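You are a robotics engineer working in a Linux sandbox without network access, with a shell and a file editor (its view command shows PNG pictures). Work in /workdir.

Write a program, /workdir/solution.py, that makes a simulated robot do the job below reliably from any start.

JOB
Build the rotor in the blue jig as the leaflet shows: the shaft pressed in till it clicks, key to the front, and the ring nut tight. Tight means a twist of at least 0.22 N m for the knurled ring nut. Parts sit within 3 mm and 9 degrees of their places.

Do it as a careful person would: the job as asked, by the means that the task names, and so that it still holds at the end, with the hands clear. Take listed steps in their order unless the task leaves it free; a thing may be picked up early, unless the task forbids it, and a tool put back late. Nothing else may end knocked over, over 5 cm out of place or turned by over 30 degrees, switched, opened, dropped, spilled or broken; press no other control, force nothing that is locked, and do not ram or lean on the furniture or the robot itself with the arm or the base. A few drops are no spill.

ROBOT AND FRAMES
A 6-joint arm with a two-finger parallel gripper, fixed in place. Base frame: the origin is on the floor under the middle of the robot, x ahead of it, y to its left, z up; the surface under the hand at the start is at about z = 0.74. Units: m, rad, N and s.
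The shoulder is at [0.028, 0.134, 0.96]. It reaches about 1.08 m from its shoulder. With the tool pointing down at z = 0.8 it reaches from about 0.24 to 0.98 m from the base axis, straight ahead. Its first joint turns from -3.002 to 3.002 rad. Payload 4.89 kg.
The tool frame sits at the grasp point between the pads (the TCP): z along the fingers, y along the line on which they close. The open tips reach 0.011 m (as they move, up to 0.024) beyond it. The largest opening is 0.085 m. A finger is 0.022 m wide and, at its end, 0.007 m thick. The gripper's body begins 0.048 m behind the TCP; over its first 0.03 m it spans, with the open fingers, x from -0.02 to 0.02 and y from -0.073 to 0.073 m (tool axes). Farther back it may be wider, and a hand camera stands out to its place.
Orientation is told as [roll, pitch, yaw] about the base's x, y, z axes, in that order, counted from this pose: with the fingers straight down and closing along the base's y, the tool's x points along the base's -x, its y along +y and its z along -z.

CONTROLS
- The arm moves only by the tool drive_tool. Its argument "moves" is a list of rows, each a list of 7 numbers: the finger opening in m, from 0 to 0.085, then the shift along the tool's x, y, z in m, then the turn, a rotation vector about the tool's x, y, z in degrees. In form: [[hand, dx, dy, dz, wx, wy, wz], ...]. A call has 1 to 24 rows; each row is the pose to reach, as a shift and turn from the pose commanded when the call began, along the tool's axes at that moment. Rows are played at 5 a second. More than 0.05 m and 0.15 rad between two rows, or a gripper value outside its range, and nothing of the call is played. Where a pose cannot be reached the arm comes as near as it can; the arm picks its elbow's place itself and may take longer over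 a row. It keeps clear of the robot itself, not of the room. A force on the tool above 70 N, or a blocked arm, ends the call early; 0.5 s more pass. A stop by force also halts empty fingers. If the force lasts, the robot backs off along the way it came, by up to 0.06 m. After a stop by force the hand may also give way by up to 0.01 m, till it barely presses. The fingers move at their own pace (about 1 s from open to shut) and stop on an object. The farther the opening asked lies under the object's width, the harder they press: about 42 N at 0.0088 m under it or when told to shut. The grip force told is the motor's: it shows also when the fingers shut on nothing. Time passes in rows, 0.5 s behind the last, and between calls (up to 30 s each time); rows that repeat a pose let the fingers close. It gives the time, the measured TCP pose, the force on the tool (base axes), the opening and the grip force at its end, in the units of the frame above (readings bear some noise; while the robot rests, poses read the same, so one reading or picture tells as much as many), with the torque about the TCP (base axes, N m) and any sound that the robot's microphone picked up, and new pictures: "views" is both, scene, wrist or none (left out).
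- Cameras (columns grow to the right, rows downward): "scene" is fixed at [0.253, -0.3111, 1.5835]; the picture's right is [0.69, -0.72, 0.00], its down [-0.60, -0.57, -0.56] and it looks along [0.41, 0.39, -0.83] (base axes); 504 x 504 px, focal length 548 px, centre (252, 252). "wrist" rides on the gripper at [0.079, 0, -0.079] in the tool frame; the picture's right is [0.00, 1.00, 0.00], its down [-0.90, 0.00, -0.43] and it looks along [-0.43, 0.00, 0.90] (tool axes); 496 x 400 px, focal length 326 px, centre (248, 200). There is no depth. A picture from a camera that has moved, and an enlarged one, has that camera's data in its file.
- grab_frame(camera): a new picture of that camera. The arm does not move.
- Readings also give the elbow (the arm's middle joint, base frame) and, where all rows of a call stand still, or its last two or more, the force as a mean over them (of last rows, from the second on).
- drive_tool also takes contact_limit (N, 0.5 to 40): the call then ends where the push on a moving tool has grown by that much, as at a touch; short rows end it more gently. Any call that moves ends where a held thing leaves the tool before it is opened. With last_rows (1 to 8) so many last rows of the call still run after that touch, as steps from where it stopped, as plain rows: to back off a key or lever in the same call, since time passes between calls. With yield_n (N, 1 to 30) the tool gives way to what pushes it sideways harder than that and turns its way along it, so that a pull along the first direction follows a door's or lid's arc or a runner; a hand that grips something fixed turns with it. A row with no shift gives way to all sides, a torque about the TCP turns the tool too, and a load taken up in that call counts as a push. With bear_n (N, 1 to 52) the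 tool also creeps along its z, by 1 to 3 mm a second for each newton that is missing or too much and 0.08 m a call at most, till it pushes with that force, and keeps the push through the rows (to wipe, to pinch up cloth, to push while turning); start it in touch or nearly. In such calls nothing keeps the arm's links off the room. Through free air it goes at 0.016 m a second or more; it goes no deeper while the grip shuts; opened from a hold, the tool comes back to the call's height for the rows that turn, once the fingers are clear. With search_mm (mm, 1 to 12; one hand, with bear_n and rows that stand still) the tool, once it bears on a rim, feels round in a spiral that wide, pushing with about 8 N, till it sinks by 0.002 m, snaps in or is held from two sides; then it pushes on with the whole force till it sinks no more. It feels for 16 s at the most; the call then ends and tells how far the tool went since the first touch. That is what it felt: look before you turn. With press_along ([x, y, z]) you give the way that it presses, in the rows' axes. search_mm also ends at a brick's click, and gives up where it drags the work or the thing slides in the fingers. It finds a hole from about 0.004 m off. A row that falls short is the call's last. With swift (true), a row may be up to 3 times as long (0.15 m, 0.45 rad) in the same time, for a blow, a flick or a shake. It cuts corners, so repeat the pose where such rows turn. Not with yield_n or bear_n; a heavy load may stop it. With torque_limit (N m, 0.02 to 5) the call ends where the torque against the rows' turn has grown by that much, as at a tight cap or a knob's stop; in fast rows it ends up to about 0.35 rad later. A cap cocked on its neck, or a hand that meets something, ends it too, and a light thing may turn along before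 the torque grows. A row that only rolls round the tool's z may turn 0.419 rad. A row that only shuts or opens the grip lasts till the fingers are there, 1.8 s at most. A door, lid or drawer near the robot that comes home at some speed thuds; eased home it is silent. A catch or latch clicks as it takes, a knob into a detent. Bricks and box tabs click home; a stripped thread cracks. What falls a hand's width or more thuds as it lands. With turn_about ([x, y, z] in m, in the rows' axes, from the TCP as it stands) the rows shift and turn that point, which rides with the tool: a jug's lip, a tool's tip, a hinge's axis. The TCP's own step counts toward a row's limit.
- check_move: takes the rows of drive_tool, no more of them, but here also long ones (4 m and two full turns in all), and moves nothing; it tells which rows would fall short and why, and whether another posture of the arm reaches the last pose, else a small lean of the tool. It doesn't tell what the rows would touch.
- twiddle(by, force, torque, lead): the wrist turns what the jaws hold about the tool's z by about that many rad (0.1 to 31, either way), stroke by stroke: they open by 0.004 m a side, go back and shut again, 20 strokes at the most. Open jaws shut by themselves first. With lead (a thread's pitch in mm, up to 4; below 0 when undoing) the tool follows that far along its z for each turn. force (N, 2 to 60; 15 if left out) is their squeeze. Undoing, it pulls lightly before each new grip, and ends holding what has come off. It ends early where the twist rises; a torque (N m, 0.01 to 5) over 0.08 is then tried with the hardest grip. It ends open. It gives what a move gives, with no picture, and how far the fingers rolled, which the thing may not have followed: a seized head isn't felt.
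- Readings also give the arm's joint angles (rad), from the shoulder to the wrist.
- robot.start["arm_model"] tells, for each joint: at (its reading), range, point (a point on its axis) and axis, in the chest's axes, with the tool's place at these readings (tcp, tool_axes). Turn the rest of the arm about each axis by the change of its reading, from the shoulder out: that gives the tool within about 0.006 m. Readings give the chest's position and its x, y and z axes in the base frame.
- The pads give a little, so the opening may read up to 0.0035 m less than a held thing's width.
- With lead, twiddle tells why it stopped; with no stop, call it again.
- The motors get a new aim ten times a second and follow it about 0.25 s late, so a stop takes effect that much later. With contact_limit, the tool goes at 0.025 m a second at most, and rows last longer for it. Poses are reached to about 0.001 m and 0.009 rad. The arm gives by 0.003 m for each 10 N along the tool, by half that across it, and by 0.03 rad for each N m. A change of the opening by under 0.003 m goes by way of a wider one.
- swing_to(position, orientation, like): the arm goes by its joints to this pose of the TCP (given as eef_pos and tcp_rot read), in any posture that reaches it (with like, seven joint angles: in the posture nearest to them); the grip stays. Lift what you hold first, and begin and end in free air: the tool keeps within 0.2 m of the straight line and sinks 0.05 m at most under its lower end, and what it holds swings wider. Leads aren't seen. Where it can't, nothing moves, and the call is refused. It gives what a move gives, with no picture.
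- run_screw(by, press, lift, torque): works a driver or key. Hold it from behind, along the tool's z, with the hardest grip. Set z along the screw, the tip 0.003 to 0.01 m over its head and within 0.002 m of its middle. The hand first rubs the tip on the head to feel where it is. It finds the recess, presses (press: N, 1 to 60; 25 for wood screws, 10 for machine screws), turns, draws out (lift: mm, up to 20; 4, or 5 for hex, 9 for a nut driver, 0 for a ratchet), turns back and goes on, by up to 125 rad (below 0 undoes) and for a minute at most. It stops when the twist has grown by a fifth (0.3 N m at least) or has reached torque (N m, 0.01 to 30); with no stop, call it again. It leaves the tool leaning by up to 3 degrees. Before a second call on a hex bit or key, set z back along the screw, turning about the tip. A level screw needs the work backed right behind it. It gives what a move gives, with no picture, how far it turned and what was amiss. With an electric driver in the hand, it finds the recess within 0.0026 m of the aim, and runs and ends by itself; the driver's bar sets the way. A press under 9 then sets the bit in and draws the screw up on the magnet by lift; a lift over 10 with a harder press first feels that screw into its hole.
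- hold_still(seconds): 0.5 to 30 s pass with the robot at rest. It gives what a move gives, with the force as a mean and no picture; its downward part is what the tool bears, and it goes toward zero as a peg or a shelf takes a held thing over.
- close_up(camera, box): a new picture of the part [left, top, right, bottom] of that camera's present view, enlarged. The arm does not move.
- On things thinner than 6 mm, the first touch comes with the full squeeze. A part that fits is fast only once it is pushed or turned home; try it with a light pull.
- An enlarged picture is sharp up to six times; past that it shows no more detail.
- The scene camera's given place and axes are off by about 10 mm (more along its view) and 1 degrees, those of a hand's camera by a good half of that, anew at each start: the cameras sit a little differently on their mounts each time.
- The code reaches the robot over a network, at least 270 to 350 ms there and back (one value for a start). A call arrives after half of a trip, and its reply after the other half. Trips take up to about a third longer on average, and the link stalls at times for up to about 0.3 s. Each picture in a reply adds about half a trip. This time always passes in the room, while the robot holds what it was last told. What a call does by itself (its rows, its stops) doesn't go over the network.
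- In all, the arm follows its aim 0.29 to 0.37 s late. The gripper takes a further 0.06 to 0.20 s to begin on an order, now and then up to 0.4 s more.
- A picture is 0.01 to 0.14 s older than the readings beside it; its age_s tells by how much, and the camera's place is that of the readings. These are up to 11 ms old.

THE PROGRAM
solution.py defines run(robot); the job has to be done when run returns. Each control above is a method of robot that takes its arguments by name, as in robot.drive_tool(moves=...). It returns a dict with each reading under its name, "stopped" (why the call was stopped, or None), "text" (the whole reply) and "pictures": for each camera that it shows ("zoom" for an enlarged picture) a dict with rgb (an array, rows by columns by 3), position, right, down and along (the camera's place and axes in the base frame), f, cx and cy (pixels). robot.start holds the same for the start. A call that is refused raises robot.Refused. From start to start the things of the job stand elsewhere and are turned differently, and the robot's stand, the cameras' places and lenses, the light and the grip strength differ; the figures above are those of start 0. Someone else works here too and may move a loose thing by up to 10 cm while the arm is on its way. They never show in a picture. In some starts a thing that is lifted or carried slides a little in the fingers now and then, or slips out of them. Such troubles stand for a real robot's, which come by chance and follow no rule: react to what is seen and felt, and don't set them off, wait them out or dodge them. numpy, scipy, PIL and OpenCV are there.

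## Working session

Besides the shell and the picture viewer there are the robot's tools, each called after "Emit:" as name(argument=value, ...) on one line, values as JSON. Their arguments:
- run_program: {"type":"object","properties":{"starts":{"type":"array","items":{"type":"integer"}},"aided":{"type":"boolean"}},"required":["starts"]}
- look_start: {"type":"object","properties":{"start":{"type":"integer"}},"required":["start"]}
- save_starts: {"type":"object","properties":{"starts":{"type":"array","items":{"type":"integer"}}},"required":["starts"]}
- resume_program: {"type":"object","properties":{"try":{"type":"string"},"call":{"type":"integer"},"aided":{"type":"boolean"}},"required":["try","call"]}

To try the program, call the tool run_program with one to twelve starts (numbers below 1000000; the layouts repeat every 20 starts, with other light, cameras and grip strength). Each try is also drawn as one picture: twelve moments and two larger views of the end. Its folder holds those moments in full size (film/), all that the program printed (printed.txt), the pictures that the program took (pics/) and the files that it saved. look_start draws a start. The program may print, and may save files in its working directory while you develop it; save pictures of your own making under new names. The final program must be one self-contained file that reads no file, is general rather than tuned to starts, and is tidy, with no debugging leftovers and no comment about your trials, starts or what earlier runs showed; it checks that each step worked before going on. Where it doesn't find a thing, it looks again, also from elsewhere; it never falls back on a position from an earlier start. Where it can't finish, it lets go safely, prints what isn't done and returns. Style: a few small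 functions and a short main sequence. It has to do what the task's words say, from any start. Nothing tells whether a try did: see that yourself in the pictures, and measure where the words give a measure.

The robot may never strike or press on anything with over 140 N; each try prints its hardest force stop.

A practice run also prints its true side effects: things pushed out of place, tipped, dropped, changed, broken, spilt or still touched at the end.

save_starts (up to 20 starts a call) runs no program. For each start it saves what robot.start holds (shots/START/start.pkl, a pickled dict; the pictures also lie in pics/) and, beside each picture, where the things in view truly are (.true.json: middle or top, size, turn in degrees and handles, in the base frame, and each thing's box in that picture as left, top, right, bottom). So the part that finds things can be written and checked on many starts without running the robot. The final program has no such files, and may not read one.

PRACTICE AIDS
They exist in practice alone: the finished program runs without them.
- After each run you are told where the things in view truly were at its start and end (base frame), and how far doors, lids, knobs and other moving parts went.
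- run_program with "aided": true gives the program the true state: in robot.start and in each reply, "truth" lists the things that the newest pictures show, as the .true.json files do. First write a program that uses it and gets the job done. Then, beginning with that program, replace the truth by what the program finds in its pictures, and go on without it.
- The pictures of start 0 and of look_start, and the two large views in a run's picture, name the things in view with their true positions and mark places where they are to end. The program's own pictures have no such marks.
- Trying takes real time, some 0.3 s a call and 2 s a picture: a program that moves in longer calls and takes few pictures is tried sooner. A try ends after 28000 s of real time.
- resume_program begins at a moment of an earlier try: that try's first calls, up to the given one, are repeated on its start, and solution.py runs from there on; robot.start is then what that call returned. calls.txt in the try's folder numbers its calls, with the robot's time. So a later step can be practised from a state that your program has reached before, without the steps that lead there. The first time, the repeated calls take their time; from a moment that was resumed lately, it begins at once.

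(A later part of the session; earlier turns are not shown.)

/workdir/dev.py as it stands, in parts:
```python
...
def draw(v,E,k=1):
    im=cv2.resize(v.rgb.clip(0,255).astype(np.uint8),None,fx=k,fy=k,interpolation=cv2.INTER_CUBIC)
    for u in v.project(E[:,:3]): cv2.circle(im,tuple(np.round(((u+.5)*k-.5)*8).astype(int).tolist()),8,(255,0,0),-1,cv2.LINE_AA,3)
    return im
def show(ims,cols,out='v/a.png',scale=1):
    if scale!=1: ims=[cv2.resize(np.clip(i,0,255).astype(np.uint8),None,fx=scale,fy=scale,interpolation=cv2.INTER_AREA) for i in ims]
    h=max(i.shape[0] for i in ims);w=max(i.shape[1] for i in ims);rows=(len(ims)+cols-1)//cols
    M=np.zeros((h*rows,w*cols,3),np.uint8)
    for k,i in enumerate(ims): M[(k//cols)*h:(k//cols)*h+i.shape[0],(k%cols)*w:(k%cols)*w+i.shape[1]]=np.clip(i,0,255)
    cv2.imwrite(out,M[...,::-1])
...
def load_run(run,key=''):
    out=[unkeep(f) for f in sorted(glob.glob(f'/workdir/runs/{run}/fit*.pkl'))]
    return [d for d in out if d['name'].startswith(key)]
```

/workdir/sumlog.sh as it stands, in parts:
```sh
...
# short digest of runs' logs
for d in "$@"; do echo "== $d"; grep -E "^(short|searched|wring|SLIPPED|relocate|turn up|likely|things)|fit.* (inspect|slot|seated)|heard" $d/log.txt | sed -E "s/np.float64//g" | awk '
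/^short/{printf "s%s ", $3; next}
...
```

```bash
cd /workdir && echo 28; awk '/fit010/{p=1} /fit015/{p=0} p' runs/022_start28/log.txt | cut -c1-210; echo 31; awk '/fit04[0-4]/{p=1} /fit047/{p=0} p' runs/022_start31/log.txt | cut -c1-210 | head -60; grep -E "magnet" runs/022_start31/log.txt | cut -c1-150 | tail -22
```

```text
28
fit010 near shaft: [660.6, 260.7, 857.6, -0.0, -0.0, -139.9] share 0.92
   t=59.2 [661.4, 262.5, 859.8, 0.0, -0.2, 40.2] F[-0.2, -0.6, 0.8] M[-0.02, 0.02, -0.01] w=22.5 g=0.1  
   t=61.0 [661.4, 262.4, 859.8, 0.0, -0.3, 40.2] F[0.6, -0.3, -0.1] M[-0.02, -0.01, 0.03] w=10.1 g=36.9  
   t=64.1 [583.2, 89.9, 897.9, -0.2, 0.1, 0.3] F[0.0, 1.3, -1.5] M[-0.02, 0.02, -0.02] w=10.1 g=36.8  
fit011 held shaft [-1.3, 0.1, -2.3, 0.1, -0.5, 179.8] was [-1.7, 0.0, -2.2, 0.0, -0.3, 179.9]: [581.8, 90.3, 895.5, 0.3, -0.6, -179.9] share 0.92
   t=66.2 [581.6, 90.7, 896.9, 0.2, -0.7, 0.3] F[-0.2, 0.3, -0.1] M[-0.01, 0.01, 0.02] w=10.1 g=36.8  
   t=67.4 [580.7, 90.2, 897.3, 0.2, -0.7, 0.3] F[0.6, 0.9, -1.8] M[-0.03, 0.02, 0.0] w=10.1 g=37.4  
   t=68.5 [581.8, 90.7, 897.1, 0.2, -0.7, 0.3] F[0.4, 0.4, -1.7] M[0.01, 0.03, -0.01] w=10.1 g=36.9  
   t=69.7 [581.8, 90.7, 897.1, 0.2, -0.7, 0.3] F[0.1, 0.2, -1.0] M[0.02, -0.01, -0.02] w=10.1 g=36.6  
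   t=70.9 [580.8, 90.5, 897.7, 0.2, -0.7, 0.3] F[0.1, -0.4, -2.2] M[0.02, -0.02, -0.02] w=10.1 g=36.3  
at mouth [ 0.67 -0.25 -0.6   0.2 ]
   t=73.2 [581.5, 90.2, 885.4, 0.3, -0.7, 0.3] F[0.8, 0.2, 0.8] M[0.01, -0.01, 0.0] w=10.1 g=37.0 stopped in row 7: the force on the tool changed by as much as was asked; the commanded pos {'heard': 'snap'}
short by 14.2 [-0.03 -0.18 11.7   0.2 ]
   t=74.8 [580.7, 89.8, 896.8, 0.2, -0.7, 0.3] F[0.6, 0.2, -0.3] M[-0.03, -0.01, -0.02] w=10.1 g=37.0  {'heard': 'pop'}
fit012 held shaft [1.9, 0.4, -8.5, 0.4, -2.6, -179.5] was [-1.3, 0.1, -2.3, 0.1, -0.5, 179.8]: [582.5, 90.5, 888.1, 0.2, -1.9, -179.1] share 0.70
fit013 held shaft [-1.2, 0.1, -15.9, 0.2, 0.9, -179.9] was [-1.3, 0.1, -2.3, 0.1, -0.5, 179.8]: [579.5, 90.1, 880.7, -0.0, 1.6, -179.6] share 0.78
   t=77.2 [581.4, 89.9, 910.5, 0.0, 0.9, -0.2] F[0.0, -0.2, -1.1] M[0.01, -0.02, 0.02] w=10.1 g=37.1  
   t=78.4 [582.3, 90.5, 910.1, 0.0, 0.9, -0.2] F[0.0, -0.7, -1.2] M[0.01, -0.02, 0.0] w=10.1 g=37.1  
   t=79.6 [582.0, 91.1, 909.6, 0.0, 0.9, -0.2] F[-0.4, 0.1, -1.0] M[-0.01, 0.0, 0.02] w=10.1 g=36.5  
at mouth [-0.09 -0.32  1.03  2.92]
   t=82.3 [582.2, 90.9, 885.4, -0.1, 1.0, -0.2] F[-1.2, -0.9, 3.4] M[0.03, 0.07, -0.01] w=10.1 g=36.8  {'heard': 'snap'}
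short by 0.7 [-0.04  0.14 25.22  2.92]
   t=84.6 [582.1, 90.6, 885.4, -0.1, 1.0, -0.2] F[0.4, -1.4, -0.3] M[-0.04, -0.05, -0.01] w=22.7 g=0.1  
   t=86.5 [580.4, 91.9, 912.8, 0.4, -0.1, 0.3] F[0.4, -0.2, 0.7] M[0.03, 0.01, -0.01] w=22.7 g=0.2  
fit014 seated shaft [0.2, 0.0, 0.9, 0.0, -0.0, 0.1]: [580.3, 90.5, 869.8, -0.0, -0.0, -179.8] share 0.92
   t=90.5 [544.5, -49.9, 916.2, 0.0, -0.3, -50.2] F[0.5, -0.6, 0.2] M[-0.03, 0.0, 0.02] w=85.3 g=0.1  
   t=95.8 [546.9, -48.1, 914.4, 0.0, 0.0, 49.9] F[-1.0, -0.1, -0.5] M[0.01, 0.0, -0.03] w=85.3 g=0.0  
31
fit040 slot ridge 6.7 rim [-0.1, -0.4, 0.0, -0.0, 0.0, -0.1]: [666.3, 5.0, 827.8, -0.0, 0.0, 135.1] share 1.00
   t=334.7 [742.0, -224.2, 915.9, -0.2, 0.2, -0.2] F[0.3, 0.0, -0.2] M[0.01, 0.02, 0.01] w=84.6 g=0.1  
tray stripes 2 min 65 med 221
fit041 find magnet: [737.5, -309.0, 779.0, 0.0, 0.0, 90.0] share 0.77
grip [737.5, -309.0, 789.2, 0.0, 0.0, 90.0] clearance 0.001
   t=340.9 [739.6, -308.5, 815.4, 0.1, 0.0, 90.3] F[-0.2, 0.6, 0.0] M[0.0, 0.03, 0.04] w=30.1 g=0.1  
fit042 near magnet: [739.9, -310.5, 779.0, -0.0, 0.0, 90.3] share 0.80
   t=343.6 [738.6, -310.6, 789.4, 0.1, 0.0, 90.3] F[0.2, 0.3, 0.5] M[0.01, 0.02, 0.01] w=30.1 g=0.0  
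   t=345.6 [738.6, -310.6, 789.6, 0.1, 0.0, 90.3] F[-0.6, 0.2, 0.3] M[-0.01, 0.02, -0.04] w=0.0 g=22.2  
   t=347.6 [738.6, -310.6, 789.6, 0.0, 0.0, 90.3] F[-0.9, -0.1, 0.0] M[-0.01, 0.03, 0.0] w=29.8 g=0.0  
   t=352.5 [681.7, -9.7, 914.1, 0.1, 0.0, -0.2] F[0.1, -1.1, 0.0] M[-0.01, -0.01, 0.0] w=29.8 g=0.1  
fit043 slot ridge 1.0 rim [-0.1, 0.4, 0.0, 0.0, 0.0, -0.1]: [666.4, -25.1, 827.8, 0.0, 0.0, -134.9] share 1.00
   t=354.8 [681.4, -8.0, 1075.6, 0.0, 0.0, -0.2] F[1.6, 0.0, 0.3] M[0.03, -0.03, -0.02] w=29.8 g=0.0  
   t=358.6 [731.9, 238.8, 1075.5, -0.1, 24.9, -0.1] F[0.5, -0.2, 0.1] M[-0.01, -0.02, 0.0] w=84.8 g=0.1  
   t=362.3 [733.2, -40.7, 1074.9, -0.1, 25.0, -0.1] F[-0.5, 0.9, -0.3] M[0.0, 0.0, 0.0] w=84.8 g=0.0  
   t=365.5 [734.4, -300.5, 1075.1, 0.2, 24.7, 0.4] F[-0.3, 0.1, -1.0] M[0.0, -0.02, 0.01] w=84.8 g=0.1  {'out of reach, approached as far as the arm can': 'row 9 (row 9: joint 3 at its end (1 is at the shoulder
things 5 [('jig', [683, -9]), ('tray', [742, -224]), ('stand', [763, 163]), ('ring nut', [669, -189]), ('ball bearing', [756, -456]), ('end ring', [573, -153])]
   t=369.6 [740.3, -224.4, 915.3, -0.2, 0.1, 0.1] F[-0.2, -0.1, 0.2] M[0.01, 0.03, 0.01] w=84.8 g=0.1  
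tray stripes 2 min 61 med 209
fit044 find magnet: [737.1, -308.7, 779.0, 0.0, 0.0, 90.0] share 0.73
grip [737.1, -308.7, 789.2, 0.0, 0.0, 89.9] clearance 0.001
   t=376.1 [736.3, -307.8, 815.3, 0.1, -0.1, 89.6] F[0.1, 0.2, 0.1] M[-0.02, -0.01, 0.01] w=30.3 g=0.1  
fit045 near magnet: [739.1, -306.4, 779.0, 0.0, 0.0, 82.4] share 0.53
   t=379.6 [739.7, -306.7, 788.4, 0.2, -0.1, 82.6] F[0.4, 0.0, -0.5] M[-0.02, -0.03, 0.02] w=30.3 g=0.1  
   t=381.6 [739.6, -306.8, 788.6, 0.1, -0.1, 82.6] F[-0.1, 0.2, 0.4] M[-0.02, 0.0, 0.0] w=0.1 g=21.5  
   t=383.6 [739.6, -306.8, 788.6, 0.1, -0.1, 82.6] F[0.3, -0.2, -0.7] M[-0.02, -0.01, 0.05] w=30.0 g=0.0  
   t=388.2 [682.3, -9.3, 915.9, 0.1, 0.1, -0.2] F[-0.1, 0.5, 0.4] M[-0.03, 0.02, -0.01] w=30.0 g=0.1  
fit046 slot ridge 1.0 rim [-0.1, 0.1, 0.0, 0.0, 0.0, -0.1]: [666.2, -24.8, 827.8, 0.0, 0.0, -134.9] share 1.00
   t=390.5 [680.6, -9.5, 1075.8, 0.0, 0.1, -0.1] F[-0.1, -0.4, -0.1] M[-0.01, 0.02, -0.03] w=30.0 g=0.1  
   t=394.2 [732.7, 240.5, 1076.3, 0.1, 24.8, 0.1] F[0.1, 0.4, 0.5] M[-0.02, 0.02, -0.01] w=84.9 g=0.0  
   t=397.9 [732.3, -41.4, 1075.5, -0.1, 25.1, -0.1] F[0.6, -0.4, -0.4] M[0.0, 0.02, -0.01] w=84.9 g=0.0  
   t=402.0 [732.6, -308.1, 1073.8, 0.0, 24.7, 0.0] F[0.2, 0.1, -0.5] M[0.02, 0.05, 0.01] w=84.9 g=0.0  {'out of reach, approached as far as the arm can': 'row 9 (row 9: joint 3 at its end (1 is at the shoulder)
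things 6 [('jig', [683, -9]), ('tray', [742, -224]), ('stand', [764, 163]), ('ring nut', [670, -189]), ('ball bearing', [756, -457]), ('end ring', [572, -153])]
   t=407.0 [741.8, -226.0, 915.2, -0.2, 0.0, -0.3] F[0.1, 0.2, -1.0] M[-0.04, -0.01, 0.02] w=84.9 g=0.1  
tray stripes 2 min 63 med 213
fit037 find magnet: [740.6, -202.5, 779.0, 0.0, -0.0, 89.8] share 0.90
fit038 near magnet: [740.6, -202.3, 779.0, 0.0, 0.0, 89.9] share 1.00
fit039 held magnet [-0.4, -0.1, -10.8, 0.1, 0.3, -179.6] was [-0.4, 0.0, -11.1, 0.1, -0.0, -179.6]: [665.1, 5.2, 910.3, 0.1, 0.0, 135.2] share 1.00
fit041 find magnet: [737.5, -309.0, 779.0, 0.0, 0.0, 90.0] share 0.77
fit042 near magnet: [739.9, -310.5, 779.0, -0.0, 0.0, 90.3] share 0.80
fit044 find magnet: [737.1, -308.7, 779.0, 0.0, 0.0, 90.0] share 0.73
fit045 near magnet: [739.1, -306.4, 779.0, 0.0, 0.0, 82.4] share 0.53
fit047 find magnet: [737.4, -308.8, 779.0, -0.0, -0.0, 90.0] share 0.73
fit048 near magnet: [739.9, -307.1, 779.0, -0.0, -0.0, 89.8] share 0.78
fit050 find magnet: [737.6, -308.8, 779.0, 0.0, 0.0, 90.0] share 0.73
fit051 near magnet: [739.5, -310.7, 779.0, 0.0, 0.0, 89.7] share 0.81
fit053 find magnet: [737.5, -309.0, 779.0, -0.0, -0.0, 90.2] share 0.73
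fit054 near magnet: [739.5, -310.5, 779.0, 0.0, 0.0, 89.8] share 0.72
fit056 find magnet: [737.8, -308.8, 779.0, -0.0, -0.0, 90.1] share 0.77
fit057 near magnet: [740.2, -307.3, 779.0, -0.0, 0.0, 89.7] share 0.75
fit059 find magnet: [737.5, -308.9, 779.0, -0.0, -0.0, 90.3] share 0.77
fit060 near magnet: [740.3, -307.0, 779.0, -0.0, 0.0, 82.2] share 0.50
fit062 find magnet: [737.2, -308.9, 779.0, 0.0, 0.0, 90.0] share 0.83
fit063 near magnet: [739.0, -310.5, 779.0, 0.0, 0.0, 90.4] share 0.78
fit065 find magnet: [740.9, -157.4, 779.0, 0.0, 0.0, 90.6] share 1.00
fit066 near magnet: [740.8, -157.8, 779.0, -0.0, -0.0, 89.9] share 0.97
fit067 held magnet [-1.3, 0.0, -10.6, -0.1, -0.0, 0.2] was [-1.3, 0.0, -10.7, -0.1, 0.1, 0.2]: [665.1, -25.3, 910.1, -0.1, -0.2, 45.3] share 1.00
```

```bash
cd /workdir && awk '/fit053/{p=1} /fit057/{p=0} p' runs/022_start38/log.txt | cut -c1-250 | head -60
```

```text
fit053 inspect ring nut level=True posture 0 of [0.97, 0.84, 0.43]: [531.9, -218.6, 753.0, 0.0, -0.0, -0.0] share 0.97
grip [531.9, -218.6, 764.8, 0.0, 0.0, 0.0] clearance 0.015
   t=491.2 [532.6, -218.5, 790.1, 0.0, -0.1, 0.3] F[0.5, 0.3, -0.3] M[0.0, 0.01, 0.04] w=46.6 g=0.1  
fit054 near ring nut: [532.1, -218.9, 753.0, 0.0, -0.0, -0.0] share 0.90
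   t=493.9 [530.7, -219.7, 763.8, -0.0, -0.2, -0.2] F[0.1, -0.6, 0.5] M[0.01, 0.01, -0.02] w=46.6 g=0.2  
   t=496.1 [530.7, -219.6, 764.0, -0.1, -0.2, -0.2] F[0.0, 0.7, -0.2] M[-0.01, 0.0, -0.02] w=34.0 g=20.5  
   t=499.8 [627.7, 40.8, 898.6, -0.1, 0.0, -0.2] F[-0.3, -0.5, -1.0] M[0.0, 0.02, 0.01] w=34.0 g=20.4  
fit055 held ring nut [1.4, -0.1, -11.2, -0.2, -0.1, 0.2] was [1.4, 0.0, -11.0, 0.1, 0.2, 0.2]: [629.1, 40.5, 887.3, -0.3, -0.2, -0.1] share 0.91
   t=501.9 [629.2, 40.5, 898.3, -0.1, 0.0, 0.3] F[-0.8, 0.3, -0.7] M[0.01, -0.03, 0.0] w=34.0 g=20.6  
   t=503.1 [628.9, 42.1, 899.2, -0.1, 0.0, 0.3] F[-0.5, 0.1, -0.1] M[-0.01, -0.02, 0.0] w=34.0 g=20.3  
   t=504.2 [629.0, 42.0, 899.2, -0.1, 0.0, 0.3] F[-0.1, -0.3, -1.0] M[0.0, -0.01, -0.04] w=34.0 g=21.2  
   t=505.4 [629.1, 40.4, 898.1, -0.1, 0.0, 0.2] F[0.5, 0.3, -0.6] M[0.02, -0.01, -0.02] w=34.0 g=21.2  
   t=506.5 [628.6, 41.2, 897.8, -0.1, 0.0, 0.3] F[0.4, -0.9, -0.2] M[0.04, 0.01, -0.03] w=34.0 g=20.2  
at mouth [-0.06 -0.08  1.35 -4.96]
   t=509.9 [629.2, 40.9, 869.8, -0.1, -0.1, 0.2] F[0.5, -0.3, -4.1] M[-0.02, -0.02, -0.01] w=34.0 g=20.9 stopped in row 13: the force on the tool changed by as much as was asked; the commanded po 
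short by 9.7 [-0.71  0.22 29.35 -3.96]
   t=552.1 [629.8, 41.1, 870.1, 0.1, 0.2, -90.3] F[0.7, -0.2, 0.0] M[0.01, -0.01, 0.04] w=50.9 g=0.1  {'fingers rolled': 10.996, 'strokes': 5}
   t=555.8 [630.3, 41.1, 866.5, 0.3, 0.2, 5.8] F[0.1, -0.2, -0.1] M[0.0, 0.0, 0.0] w=45.8 g=0.1  
   t=559.3 [630.4, 41.2, 864.8, 0.2, 0.0, 88.0] F[-0.2, -0.5, -0.1] M[-0.04, 0.0, -0.01] w=45.8 g=0.0  
   t=561.1 [629.9, 41.2, 864.9, 0.2, 0.0, 88.0] F[-1.7, -0.6, -0.1] M[-0.04, 0.04, 0.03] w=34.1 g=20.1  
   t=563.6 [629.9, 40.7, 864.1, 0.1, 0.0, -87.9] F[-0.3, 0.3, 0.0] M[-0.01, 0.03, 0.05] w=34.1 g=21.3  
wring {'torque_limit': 0.23} False 0.05
   t=565.1 [629.9, 40.7, 864.1, 0.1, 0.0, -87.8] F[0.2, 0.4, 0.3] M[-0.01, 0.03, 0.04] w=45.4 g=0.1  
   t=568.9 [630.4, 40.9, 864.9, 0.1, 0.0, 6.6] F[-0.1, 0.5, -0.2] M[-0.02, -0.01, 0.02] w=45.4 g=0.0  
   t=572.4 [630.7, 41.7, 864.4, 0.2, 0.0, 87.9] F[-0.3, 0.3, 0.5] M[0.0, 0.01, -0.04] w=45.4 g=0.0  
   t=614.7 [629.5, 41.0, 861.9, -0.4, 0.2, -2.5] F[0.3, 0.0, -0.6] M[-0.01, 0.02, -0.01] w=50.9 g=0.1  {'fingers rolled': 10.996, 'strokes': 5}
   t=618.7 [630.9, 40.7, 864.0, 0.1, -0.2, 87.9] F[0.1, -0.3, -0.6] M[0.0, 0.01, 0.01] w=46.0 g=0.1  
   t=619.8 [630.5, 41.3, 863.8, 0.0, -0.2, 87.8] F[0.1, 0.0, -0.5] M[0.0, 0.01, -0.01] w=46.0 g=0.1  
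   t=620.9 [630.5, 41.2, 863.7, 0.1, -0.2, 87.8] F[0.2, -1.0, -0.1] M[-0.04, 0.01, -0.01] w=46.0 g=0.0  
   t=622.0 [628.7, 41.1, 864.0, 0.0, -0.2, 87.8] F[1.0, -0.1, -0.3] M[-0.02, 0.0, -0.03] w=46.0 g=0.0  
   t=623.2 [629.6, 40.4, 863.9, 0.1, -0.2, 87.8] F[0.8, 0.4, -0.7] M[0.0, -0.01, 0.03] w=46.0 g=0.1  
   t=625.1 [629.8, 40.7, 864.0, 0.1, -0.1, 87.8] F[-1.6, -1.7, 0.1] M[-0.01, 0.05, 0.03] w=33.5 g=20.6  
   t=628.5 [629.9, 41.1, 863.2, 0.0, 0.0, -87.9] F[0.5, -1.1, -0.2] M[-0.01, -0.03, 0.02] w=33.5 g=20.8  
wring {'torque_limit': 0.23} False 0.02
   t=631.0 [629.9, 41.0, 863.9, 0.0, 0.0, -87.9] F[-0.4, 0.5, -0.1] M[0.0, 0.01, 0.01] w=46.0 g=0.0  
   t=634.8 [630.0, 41.2, 864.0, 0.2, -0.1, 6.8] F[0.1, -0.5, 0.1] M[-0.04, -0.01, 0.0] w=46.0 g=0.1  
   t=638.3 [630.3, 41.1, 864.0, 0.3, -0.1, 87.8] F[-0.4, -0.3, 1.1] M[0.04, -0.01, 0.03] w=46.0 g=0.0  
   t=680.3 [629.5, 40.6, 861.8, 0.4, 0.2, -2.3] F[0.4, 0.3, 0.9] M[0.0, -0.01, -0.02] w=51.2 g=0.0  {'fingers rolled': 10.996, 'strokes': 5}
   t=684.1 [629.8, 41.1, 864.1, 0.4, -0.1, 88.0] F[0.5, -0.7, 0.3] M[-0.01, 0.02, -0.01] w=46.3 g=0.1  
   t=685.8 [629.8, 41.1, 864.2, 0.4, -0.1, 87.9] F[-0.3, -0.7, 0.3] M[-0.03, -0.02, 0.06] w=34.2 g=21.0  
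   t=687.9 [629.8, 40.9, 863.9, 0.2, 0.1, -10.9] F[0.8, 0.1, 0.1] M[-0.02, 0.01, -0.25] w=34.2 g=21.4 stopped in row 7: the torque grew by the amount asked; the commanded pose is now the measu 
wring {'torque_limit': 0.23} True -0.25
   t=689.6 [629.8, 40.9, 863.9, 0.2, 0.1, -10.8] F[-0.6, -0.8, 0.0] M[0.04, -0.01, -0.02] w=46.5 g=0.1  
   t=693.7 [629.7, 40.9, 863.9, -0.0, 0.1, 88.0] F[-0.2, -0.1, -0.9] M[0.01, 0.02, -0.02] w=46.5 g=0.0  
   t=695.5 [629.7, 41.0, 864.1, 0.0, 0.1, 87.9] F[0.5, -0.8, 0.0] M[-0.02, 0.01, 0.04] w=33.6 g=21.0  
   t=696.7 [629.6, 40.9, 864.1, 0.0, 0.2, 84.6] F[0.2, -0.7, -0.1] M[-0.01, 0.02, -0.18] w=33.6 g=21.1 stopped in row 2: the torque grew by the amount asked; the commanded pose is now the measu 
wring {'torque_limit': 0.23} True -0.18
   t=698.4 [629.7, 40.9, 864.1, 0.0, 0.2, 84.7] F[0.5, 0.0, -0.1] M[0.0, 0.0, 0.0] w=46.0 g=0.1  
   t=699.7 [629.8, 41.0, 864.1, 0.0, 0.2, 88.2] F[0.4, 0.5, -0.5] M[0.0, -0.01, -0.03] w=46.0 g=0.0  
   t=701.5 [629.7, 41.0, 864.2, 0.0, 0.2, 88.2] F[-0.3, 0.3, 1.1] M[-0.01, 0.0, -0.02] w=34.1 g=21.0  
   t=704.0 [629.7, 41.1, 864.2, 0.0, 0.1, -87.6] F[-0.3, -0.1, -0.5] M[-0.02, 0.08, 0.2] w=34.1 g=20.6  
wring {} False 0.2
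   t=705.9 [629.7, 41.1, 864.2, -0.1, 0.1, -87.7] F[-0.5, -0.5, -0.1] M[-0.03, -0.03, 0.0] w=46.1 g=0.1  
   t=709.7 [629.5, 41.2, 864.3, 0.1, 0.1, 7.0] F[0.4, 0.1, -0.5] M[0.02, 0.0, -0.01] w=46.1 g=0.2  
   t=713.2 [629.6, 40.6, 864.2, -0.1, -0.2, 88.0] F[0.1, -0.6, 0.2] M[0.02, 0.0, 0.0] w=46.1 g=0.1  
   t=714.4 [630.2, 41.5, 864.2, -0.1, -0.2, 88.0] F[-0.4, -0.5, 0.4] M[-0.02, 0.01, -0.01] w=46.1 g=0.0  
   t=715.5 [630.2, 41.4, 864.3, -0.1, -0.2, 88.0] F[-0.5, 0.1, -0.3] M[-0.02, -0.02, 0.0] w=46.1 g=0.2  
   t=716.6 [630.2, 41.4, 864.3, -0.1, -0.2, 88.0] F[0.4, 0.7, -0.6] M[0.04, 0.01, 0.0] w=46.1 g=0.0  
   t=717.8 [629.6, 40.6, 864.3, -0.1, -0.2, 88.0] F[0.2, -0.3, -0.2] M[-0.02, 0.0, 0.0] w=46.1 g=0.0  
   t=719.5 [629.6, 40.6, 864.3, -0.1, -0.2, 88.0] F[0.5, -0.8, 0.3] M[0.03, 0.02, -0.02] w=33.7 g=20.7  
```

```bash
cd /workdir && grep -E "fit0(4[0-9]|[5-8][0-9]) (inspect|find)|^relocate|^likely|^things" runs/022_start45/log.txt | sed 's/np.float64//g' | cut -c1-220; cat > t63.py <<'E'
from dev import *
D={int(d['file'][-7:-4]):d for d in load_run('022_start31')}
ims=[draw(D[k]['view'],D[k]['edges']) for k in (41,42)]
D={int(d['file'][-7:-4]):d for d in load_run('022_start45')}
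ims+=[draw(D[k]['view'],D[k]['edges']) for k in (49,50,53,61,69,72,75,78,80,86)]
show(ims,4,scale=0.8)
E
python3 t63.py
```

```text
things 1 [('ball bearing', [758, -374]), ('tray', [686, -323]), ('end ring', [532, -260]), ('ring nut', [629, -244]), ('jig', [624, -104]), ('end ring', [482, -59]), ('lamination pack', [740, -51]), ('tray', [715, 133]),
things 2 [('jig', [638, -105]), ('lamination pack', [608, 193]), ('tray', [698, -320]), ('ring nut', [642, -245]), ('stand', [723, 64]), ('lamination pack', [753, -61]), ('ball bearing', [771, -373]), ('end ring', [545, 
things 3 [('jig', [631, -108]), ('lamination pack', [602, 190]), ('ring nut', [636, -246]), ('tray', [691, -323]), ('stand', [716, 64]), ('lamination pack', [745, -63]), ('ball bearing', [764, -375]), ('end ring', [540, 
things 4 [('jig', [631, -108]), ('lamination pack', [602, 191]), ('ring nut', [636, -246]), ('stand', [713, 64]), ('lamination pack', [740, -100]), ('tray', [691, -323]), ('ball bearing', [763, -375]), ('end ring', [540,
things 5 [('jig', [631, -108]), ('ring nut', [636, -246]), ('stand', [712, 63]), ('lamination pack', [625, 35]), ('tray', [691, -323]), ('ball bearing', [763, -375]), ('end ring', [540, -264])]
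fit041 find magnet: [689.4, -301.7, 779.0, 0.0, -0.0, 90.5] share 0.97
things 6 [('jig', [627, -122]), ('ring nut', [636, -246]), ('stand', [712, 63]), ('tray', [691, -324]), ('ball bearing', [763, -375]), ('end ring', [541, -263])]
fit044 find magnet: [689.5, -256.4, 779.0, 0.0, -0.0, 90.5] share 1.00
things 7 [('jig', [626, -123]), ('stand', [712, 63]), ('ring nut', [636, -246]), ('tray', [690, -323]), ('ball bearing', [762, -374]), ('end ring', [540, -263])]
likely [[590.0, -190.0], [670.0, -289.0], [714.0, 84.0], [690.0, -232.0], [670.0, -245.0], [757.0, -377.0], [643.0, -238.0], [690.0, -417.0]]
fit048 inspect magnet level=True posture 0 of [0.74, 0.35, 0.39]: [589.3, -190.4, 745.0, -0.0, 0.0, 137.5] share 0.74
fit049 inspect magnet level=False posture 0 of [0.74, 0.35, 0.39, 0.84, 0.4, 0.55]: [589.5, -191.7, 750.9, -26.2, -13.3, 137.1] share 0.84
relocate [((-0.0318), 0.035, '[586.6, -200.6, 767.7, 14.7, -25.4, 40.7]', '[479.4, -109.1, 764.2, 0.0, 0.0, 0.0]')]
fit050 inspect magnet level=True posture 0 of [0.0, 0.0, 0.0]: [488.4, -104.7, 745.0, 0.0, 0.0, 64.0] share 0.00
fit051 inspect magnet level=False posture 0 of [0.0, 0.0, 0.0, -0.08, -0.08, -0.08]: [488.4, -104.7, 745.0, 0.0, 0.0, 64.0] share 0.00
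fit052 inspect magnet level=True posture 1 of [0.42, 0.79, 0.58]: [675.0, -306.0, 758.0, 0.0, 0.0, 90.1] share 0.79
fit053 inspect magnet level=False posture 1 of [0.42, 0.79, 0.58, 0.74, 0.72, 0.5]: [675.0, -306.0, 758.0, 0.0, 0.0, 90.1] share 0.79
relocate [((-0.0022), 0.035, '[675.0, -306.0, 766.2, -0.0, 0.0, 0.1]', '[479.4, -109.1, 766.2, 0.0, 0.0, 0.0]')]
fit054 inspect magnet level=True posture 0 of [0.0, 0.0, 0.0]: [488.0, -104.7, 745.0, 0.0, 0.0, 64.0] share 0.00
fit055 inspect magnet level=False posture 0 of [0.0, 0.0, 0.0, -0.08, -0.08, -0.08]: [488.0, -104.7, 745.0, 0.0, 0.0, 64.0] share 0.00
fit056 inspect magnet level=True posture 0 of [0.59, 0.5, 0.37]: [705.9, 86.7, 745.0, 0.0, -0.0, -180.0] share 0.59
fit057 inspect magnet level=False posture 1 of [0.59, 0.5, 0.37, 0.59, 0.61, 0.53]: [705.0, 89.9, 755.2, -7.9, 2.7, 179.6] share 0.61
fit058 inspect magnet level=True posture 1 of [0.61, 0.69, 0.53]: [674.5, -245.3, 758.0, 0.0, -0.0, 91.9] share 0.69
fit059 inspect magnet level=False posture 1 of [0.61, 0.69, 0.53, 0.62, 0.69, 0.61]: [674.5, -245.3, 758.0, 0.0, -0.0, 91.9] share 0.69
fit060 inspect magnet level=True posture 1 of [0.51, 0.88, 0.51]: [674.6, -257.0, 758.0, 0.0, 0.0, 90.1] share 0.88
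fit061 inspect magnet level=False posture 1 of [0.51, 0.88, 0.51, 0.66, 0.82, 0.59]: [674.6, -257.0, 758.0, 0.0, 0.0, 90.1] share 0.88
relocate [((-0.0018), 0.005, '[674.6, -257.0, 767.0, -0.0, -0.0, -89.9]', '[479.4, -109.1, 767.0, 0.0, 0.0, -90.0]')]
fit062 inspect magnet level=True posture 0 of [0.0, 0.0, 0.0]: [488.0, -104.3, 745.0, 0.0, 0.0, -116.0] share 0.00
fit063 inspect magnet level=False posture 0 of [0.0, 0.0, 0.0, -0.07, -0.08, -0.08]: [488.0, -104.3, 745.0, 0.0, 0.0, -116.0] share 0.00
fit064 inspect magnet level=True posture 2 of [0.38, 0.33, 0.48]: [757.8, -378.2, 775.0, -0.0, -0.0, 105.1] share 0.48
fit065 inspect magnet level=False posture 2 of [0.38, 0.33, 0.48, 0.53, 0.35, 0.54]: [752.4, -377.0, 780.7, 20.6, -14.6, -95.1] share 0.54
fit066 inspect magnet level=True posture 0 of [0.49, 0.4, 0.31]: [628.6, -248.5, 745.0, 0.0, 0.0, 91.8] share 0.49
fit067 inspect magnet level=False posture 0 of [0.49, 0.4, 0.31, 0.4, 0.33, 0.41]: [628.6, -248.5, 745.0, 0.0, 0.0, 91.8] share 0.49
fit068 inspect magnet level=True posture 1 of [0.64, 0.67, 0.55]: [687.7, -417.9, 758.0, -0.0, 0.0, -179.9] share 0.67
fit069 inspect magnet level=False posture 0 of [0.64, 0.67, 0.55, 0.82, 0.57, 0.7]: [688.1, -418.5, 751.1, 51.3, -2.6, 0.2] share 0.82
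relocate [((-0.0067), 0.035, '[687.6, -433.5, 763.1, 4.1, 51.2, -86.6]', '[479.4, -109.1, 764.2, 0.0, 0.0, 0.0]')]
fit070 inspect magnet level=True posture 0 of [0.01, 0.0, 0.0]: [488.3, -105.4, 745.0, -0.0, 0.0, 68.0] share 0.01
fit071 inspect magnet level=False posture 0 of [0.01, 0.0, 0.0, -0.07, -0.07, -0.08]: [488.3, -105.4, 745.0, -0.0, 0.0, 68.0] share 0.01
things 8 [('jig', [624, -117]), ('lamination pack', [540, -263]), ('ring nut', [636, -246]), ('stand', [713, 64]), ('ball bearing', [763, -375])]
likely [[576.0, -179.0], [624.0, -77.0], [660.0, -119.0], [551.0, -296.0], [755.0, -376.0], [595.0, -123.0], [520.0, -291.0], [627.0, -238.0]]
fit072 inspect magnet level=True posture 0 of [1.0, 0.52, 0.5]: [575.8, -178.7, 745.0, -0.0, 0.0, -37.8] share 1.00
relocate [((0.0102), 0.035, '[575.8, -178.7, 764.2, 0.0, 0.0, 52.2]', '[479.4, -109.1, 764.2, 0.0, 0.0, 0.0]')]
things 9 [('jig', [631, -108]), ('stand', [713, 63]), ('ring nut', [636, -246]), ('tray', [691, -323]), ('ball bearing', [763, -375]), ('end ring', [550, -260])]
things 10 [('stand', [712, 64]), ('tray', [692, -323]), ('ball bearing', [764, -375]), ('ring nut', [635, -246]), ('end ring', [549, -261])]
likely [[574.0, -240.0], [531.0, -297.0], [714.0, 85.0], [759.0, -375.0], [690.0, -416.0], [595.0, -176.0], [635.0, -250.0], [514.0, -277.0]]
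fit074 inspect magnet level=True posture 0 of [0.88, 0.41, 0.41]: [572.3, -238.6, 745.0, 0.0, -0.0, -69.9] share 0.88
fit075 inspect magnet level=False posture 0 of [0.88, 0.41, 0.41, 0.87, 0.51, 0.32]: [572.3, -238.6, 745.0, 0.0, -0.0, -69.9] share 0.88
relocate [((0.0005), 0.035, '[572.3, -238.6, 764.2, -0.0, -0.0, 20.1]', '[479.4, -109.1, 764.2, 0.0, 0.0, 0.0]')]
fit076 inspect magnet level=True posture 0 of [1.0, 0.42, 0.33]: [479.5, -108.1, 745.0, -0.0, -0.0, 89.9] share 1.00
fit077 inspect magnet level=True posture 2 of [0.38, 0.53, 0.86]: [478.9, -108.7, 775.0, 0.0, -0.0, 89.8] share 0.86
fit078 inspect magnet level=False posture 2 of [0.38, 0.53, 0.86, 0.32, 0.44, 0.92]: [478.9, -108.7, 773.3, -0.1, -0.0, 89.5] share 0.92
relocate [((0.0137), 0.005, '[478.9, -108.7, 783.3, 0.0, -0.1, -0.5]', '[479.4, -109.1, 785.0, 0.0, 0.0, 0.0]')]
fit079 inspect magnet level=True posture 2 of [0.34, 0.52, 0.85]: [479.9, -109.3, 775.0, 0.0, 0.0, 90.0] share 0.85
fit080 inspect magnet level=False posture 2 of [0.34, 0.52, 0.85, 0.32, 0.47, 0.92]: [480.0, -109.3, 772.9, -0.1, -0.1, 89.7] share 0.92
relocate [((0.0137), 0.005, '[480.0, -109.3, 783.0, 0.1, -0.1, -0.3]', '[479.4, -109.1, 785.0, 0.0, 0.0, 0.0]')]
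fit081 inspect magnet level=True posture 2 of [0.3, 0.54, 0.86]: [478.9, -108.0, 775.0, 0.0, -0.0, 90.1] share 0.86
fit082 inspect magnet level=False posture 2 of [0.3, 0.54, 0.86, 0.36, 0.5, 0.84]: [478.9, -108.0, 775.0, 0.0, -0.0, 90.1] share 0.86
fit086 inspect end ring level=True posture 2 of [0.03, 0.04, 0.04]: [530.3, -248.3, 758.0, 0.0, -0.0, 112.7] share 0.04
fit087 inspect end ring level=False posture 2 of [0.03, 0.04, 0.04, -0.03, -0.04, -0.03]: [530.3, -248.3, 758.0, 0.0, -0.0, 112.7] share 0.04
things 11 [('jig', [631, -107]), ('stand', [712, 64]), ('ring nut', [636, -246]), ('tray', [690, -323]), ('ball bearing', [762, -375]), ('end ring', [485, -222])]
fit088 inspect end ring level=True posture 0 of [1.0, 0.27, 0.27]: [483.3, -223.8, 748.0, -0.0, -0.0, 62.4] share 1.00
```

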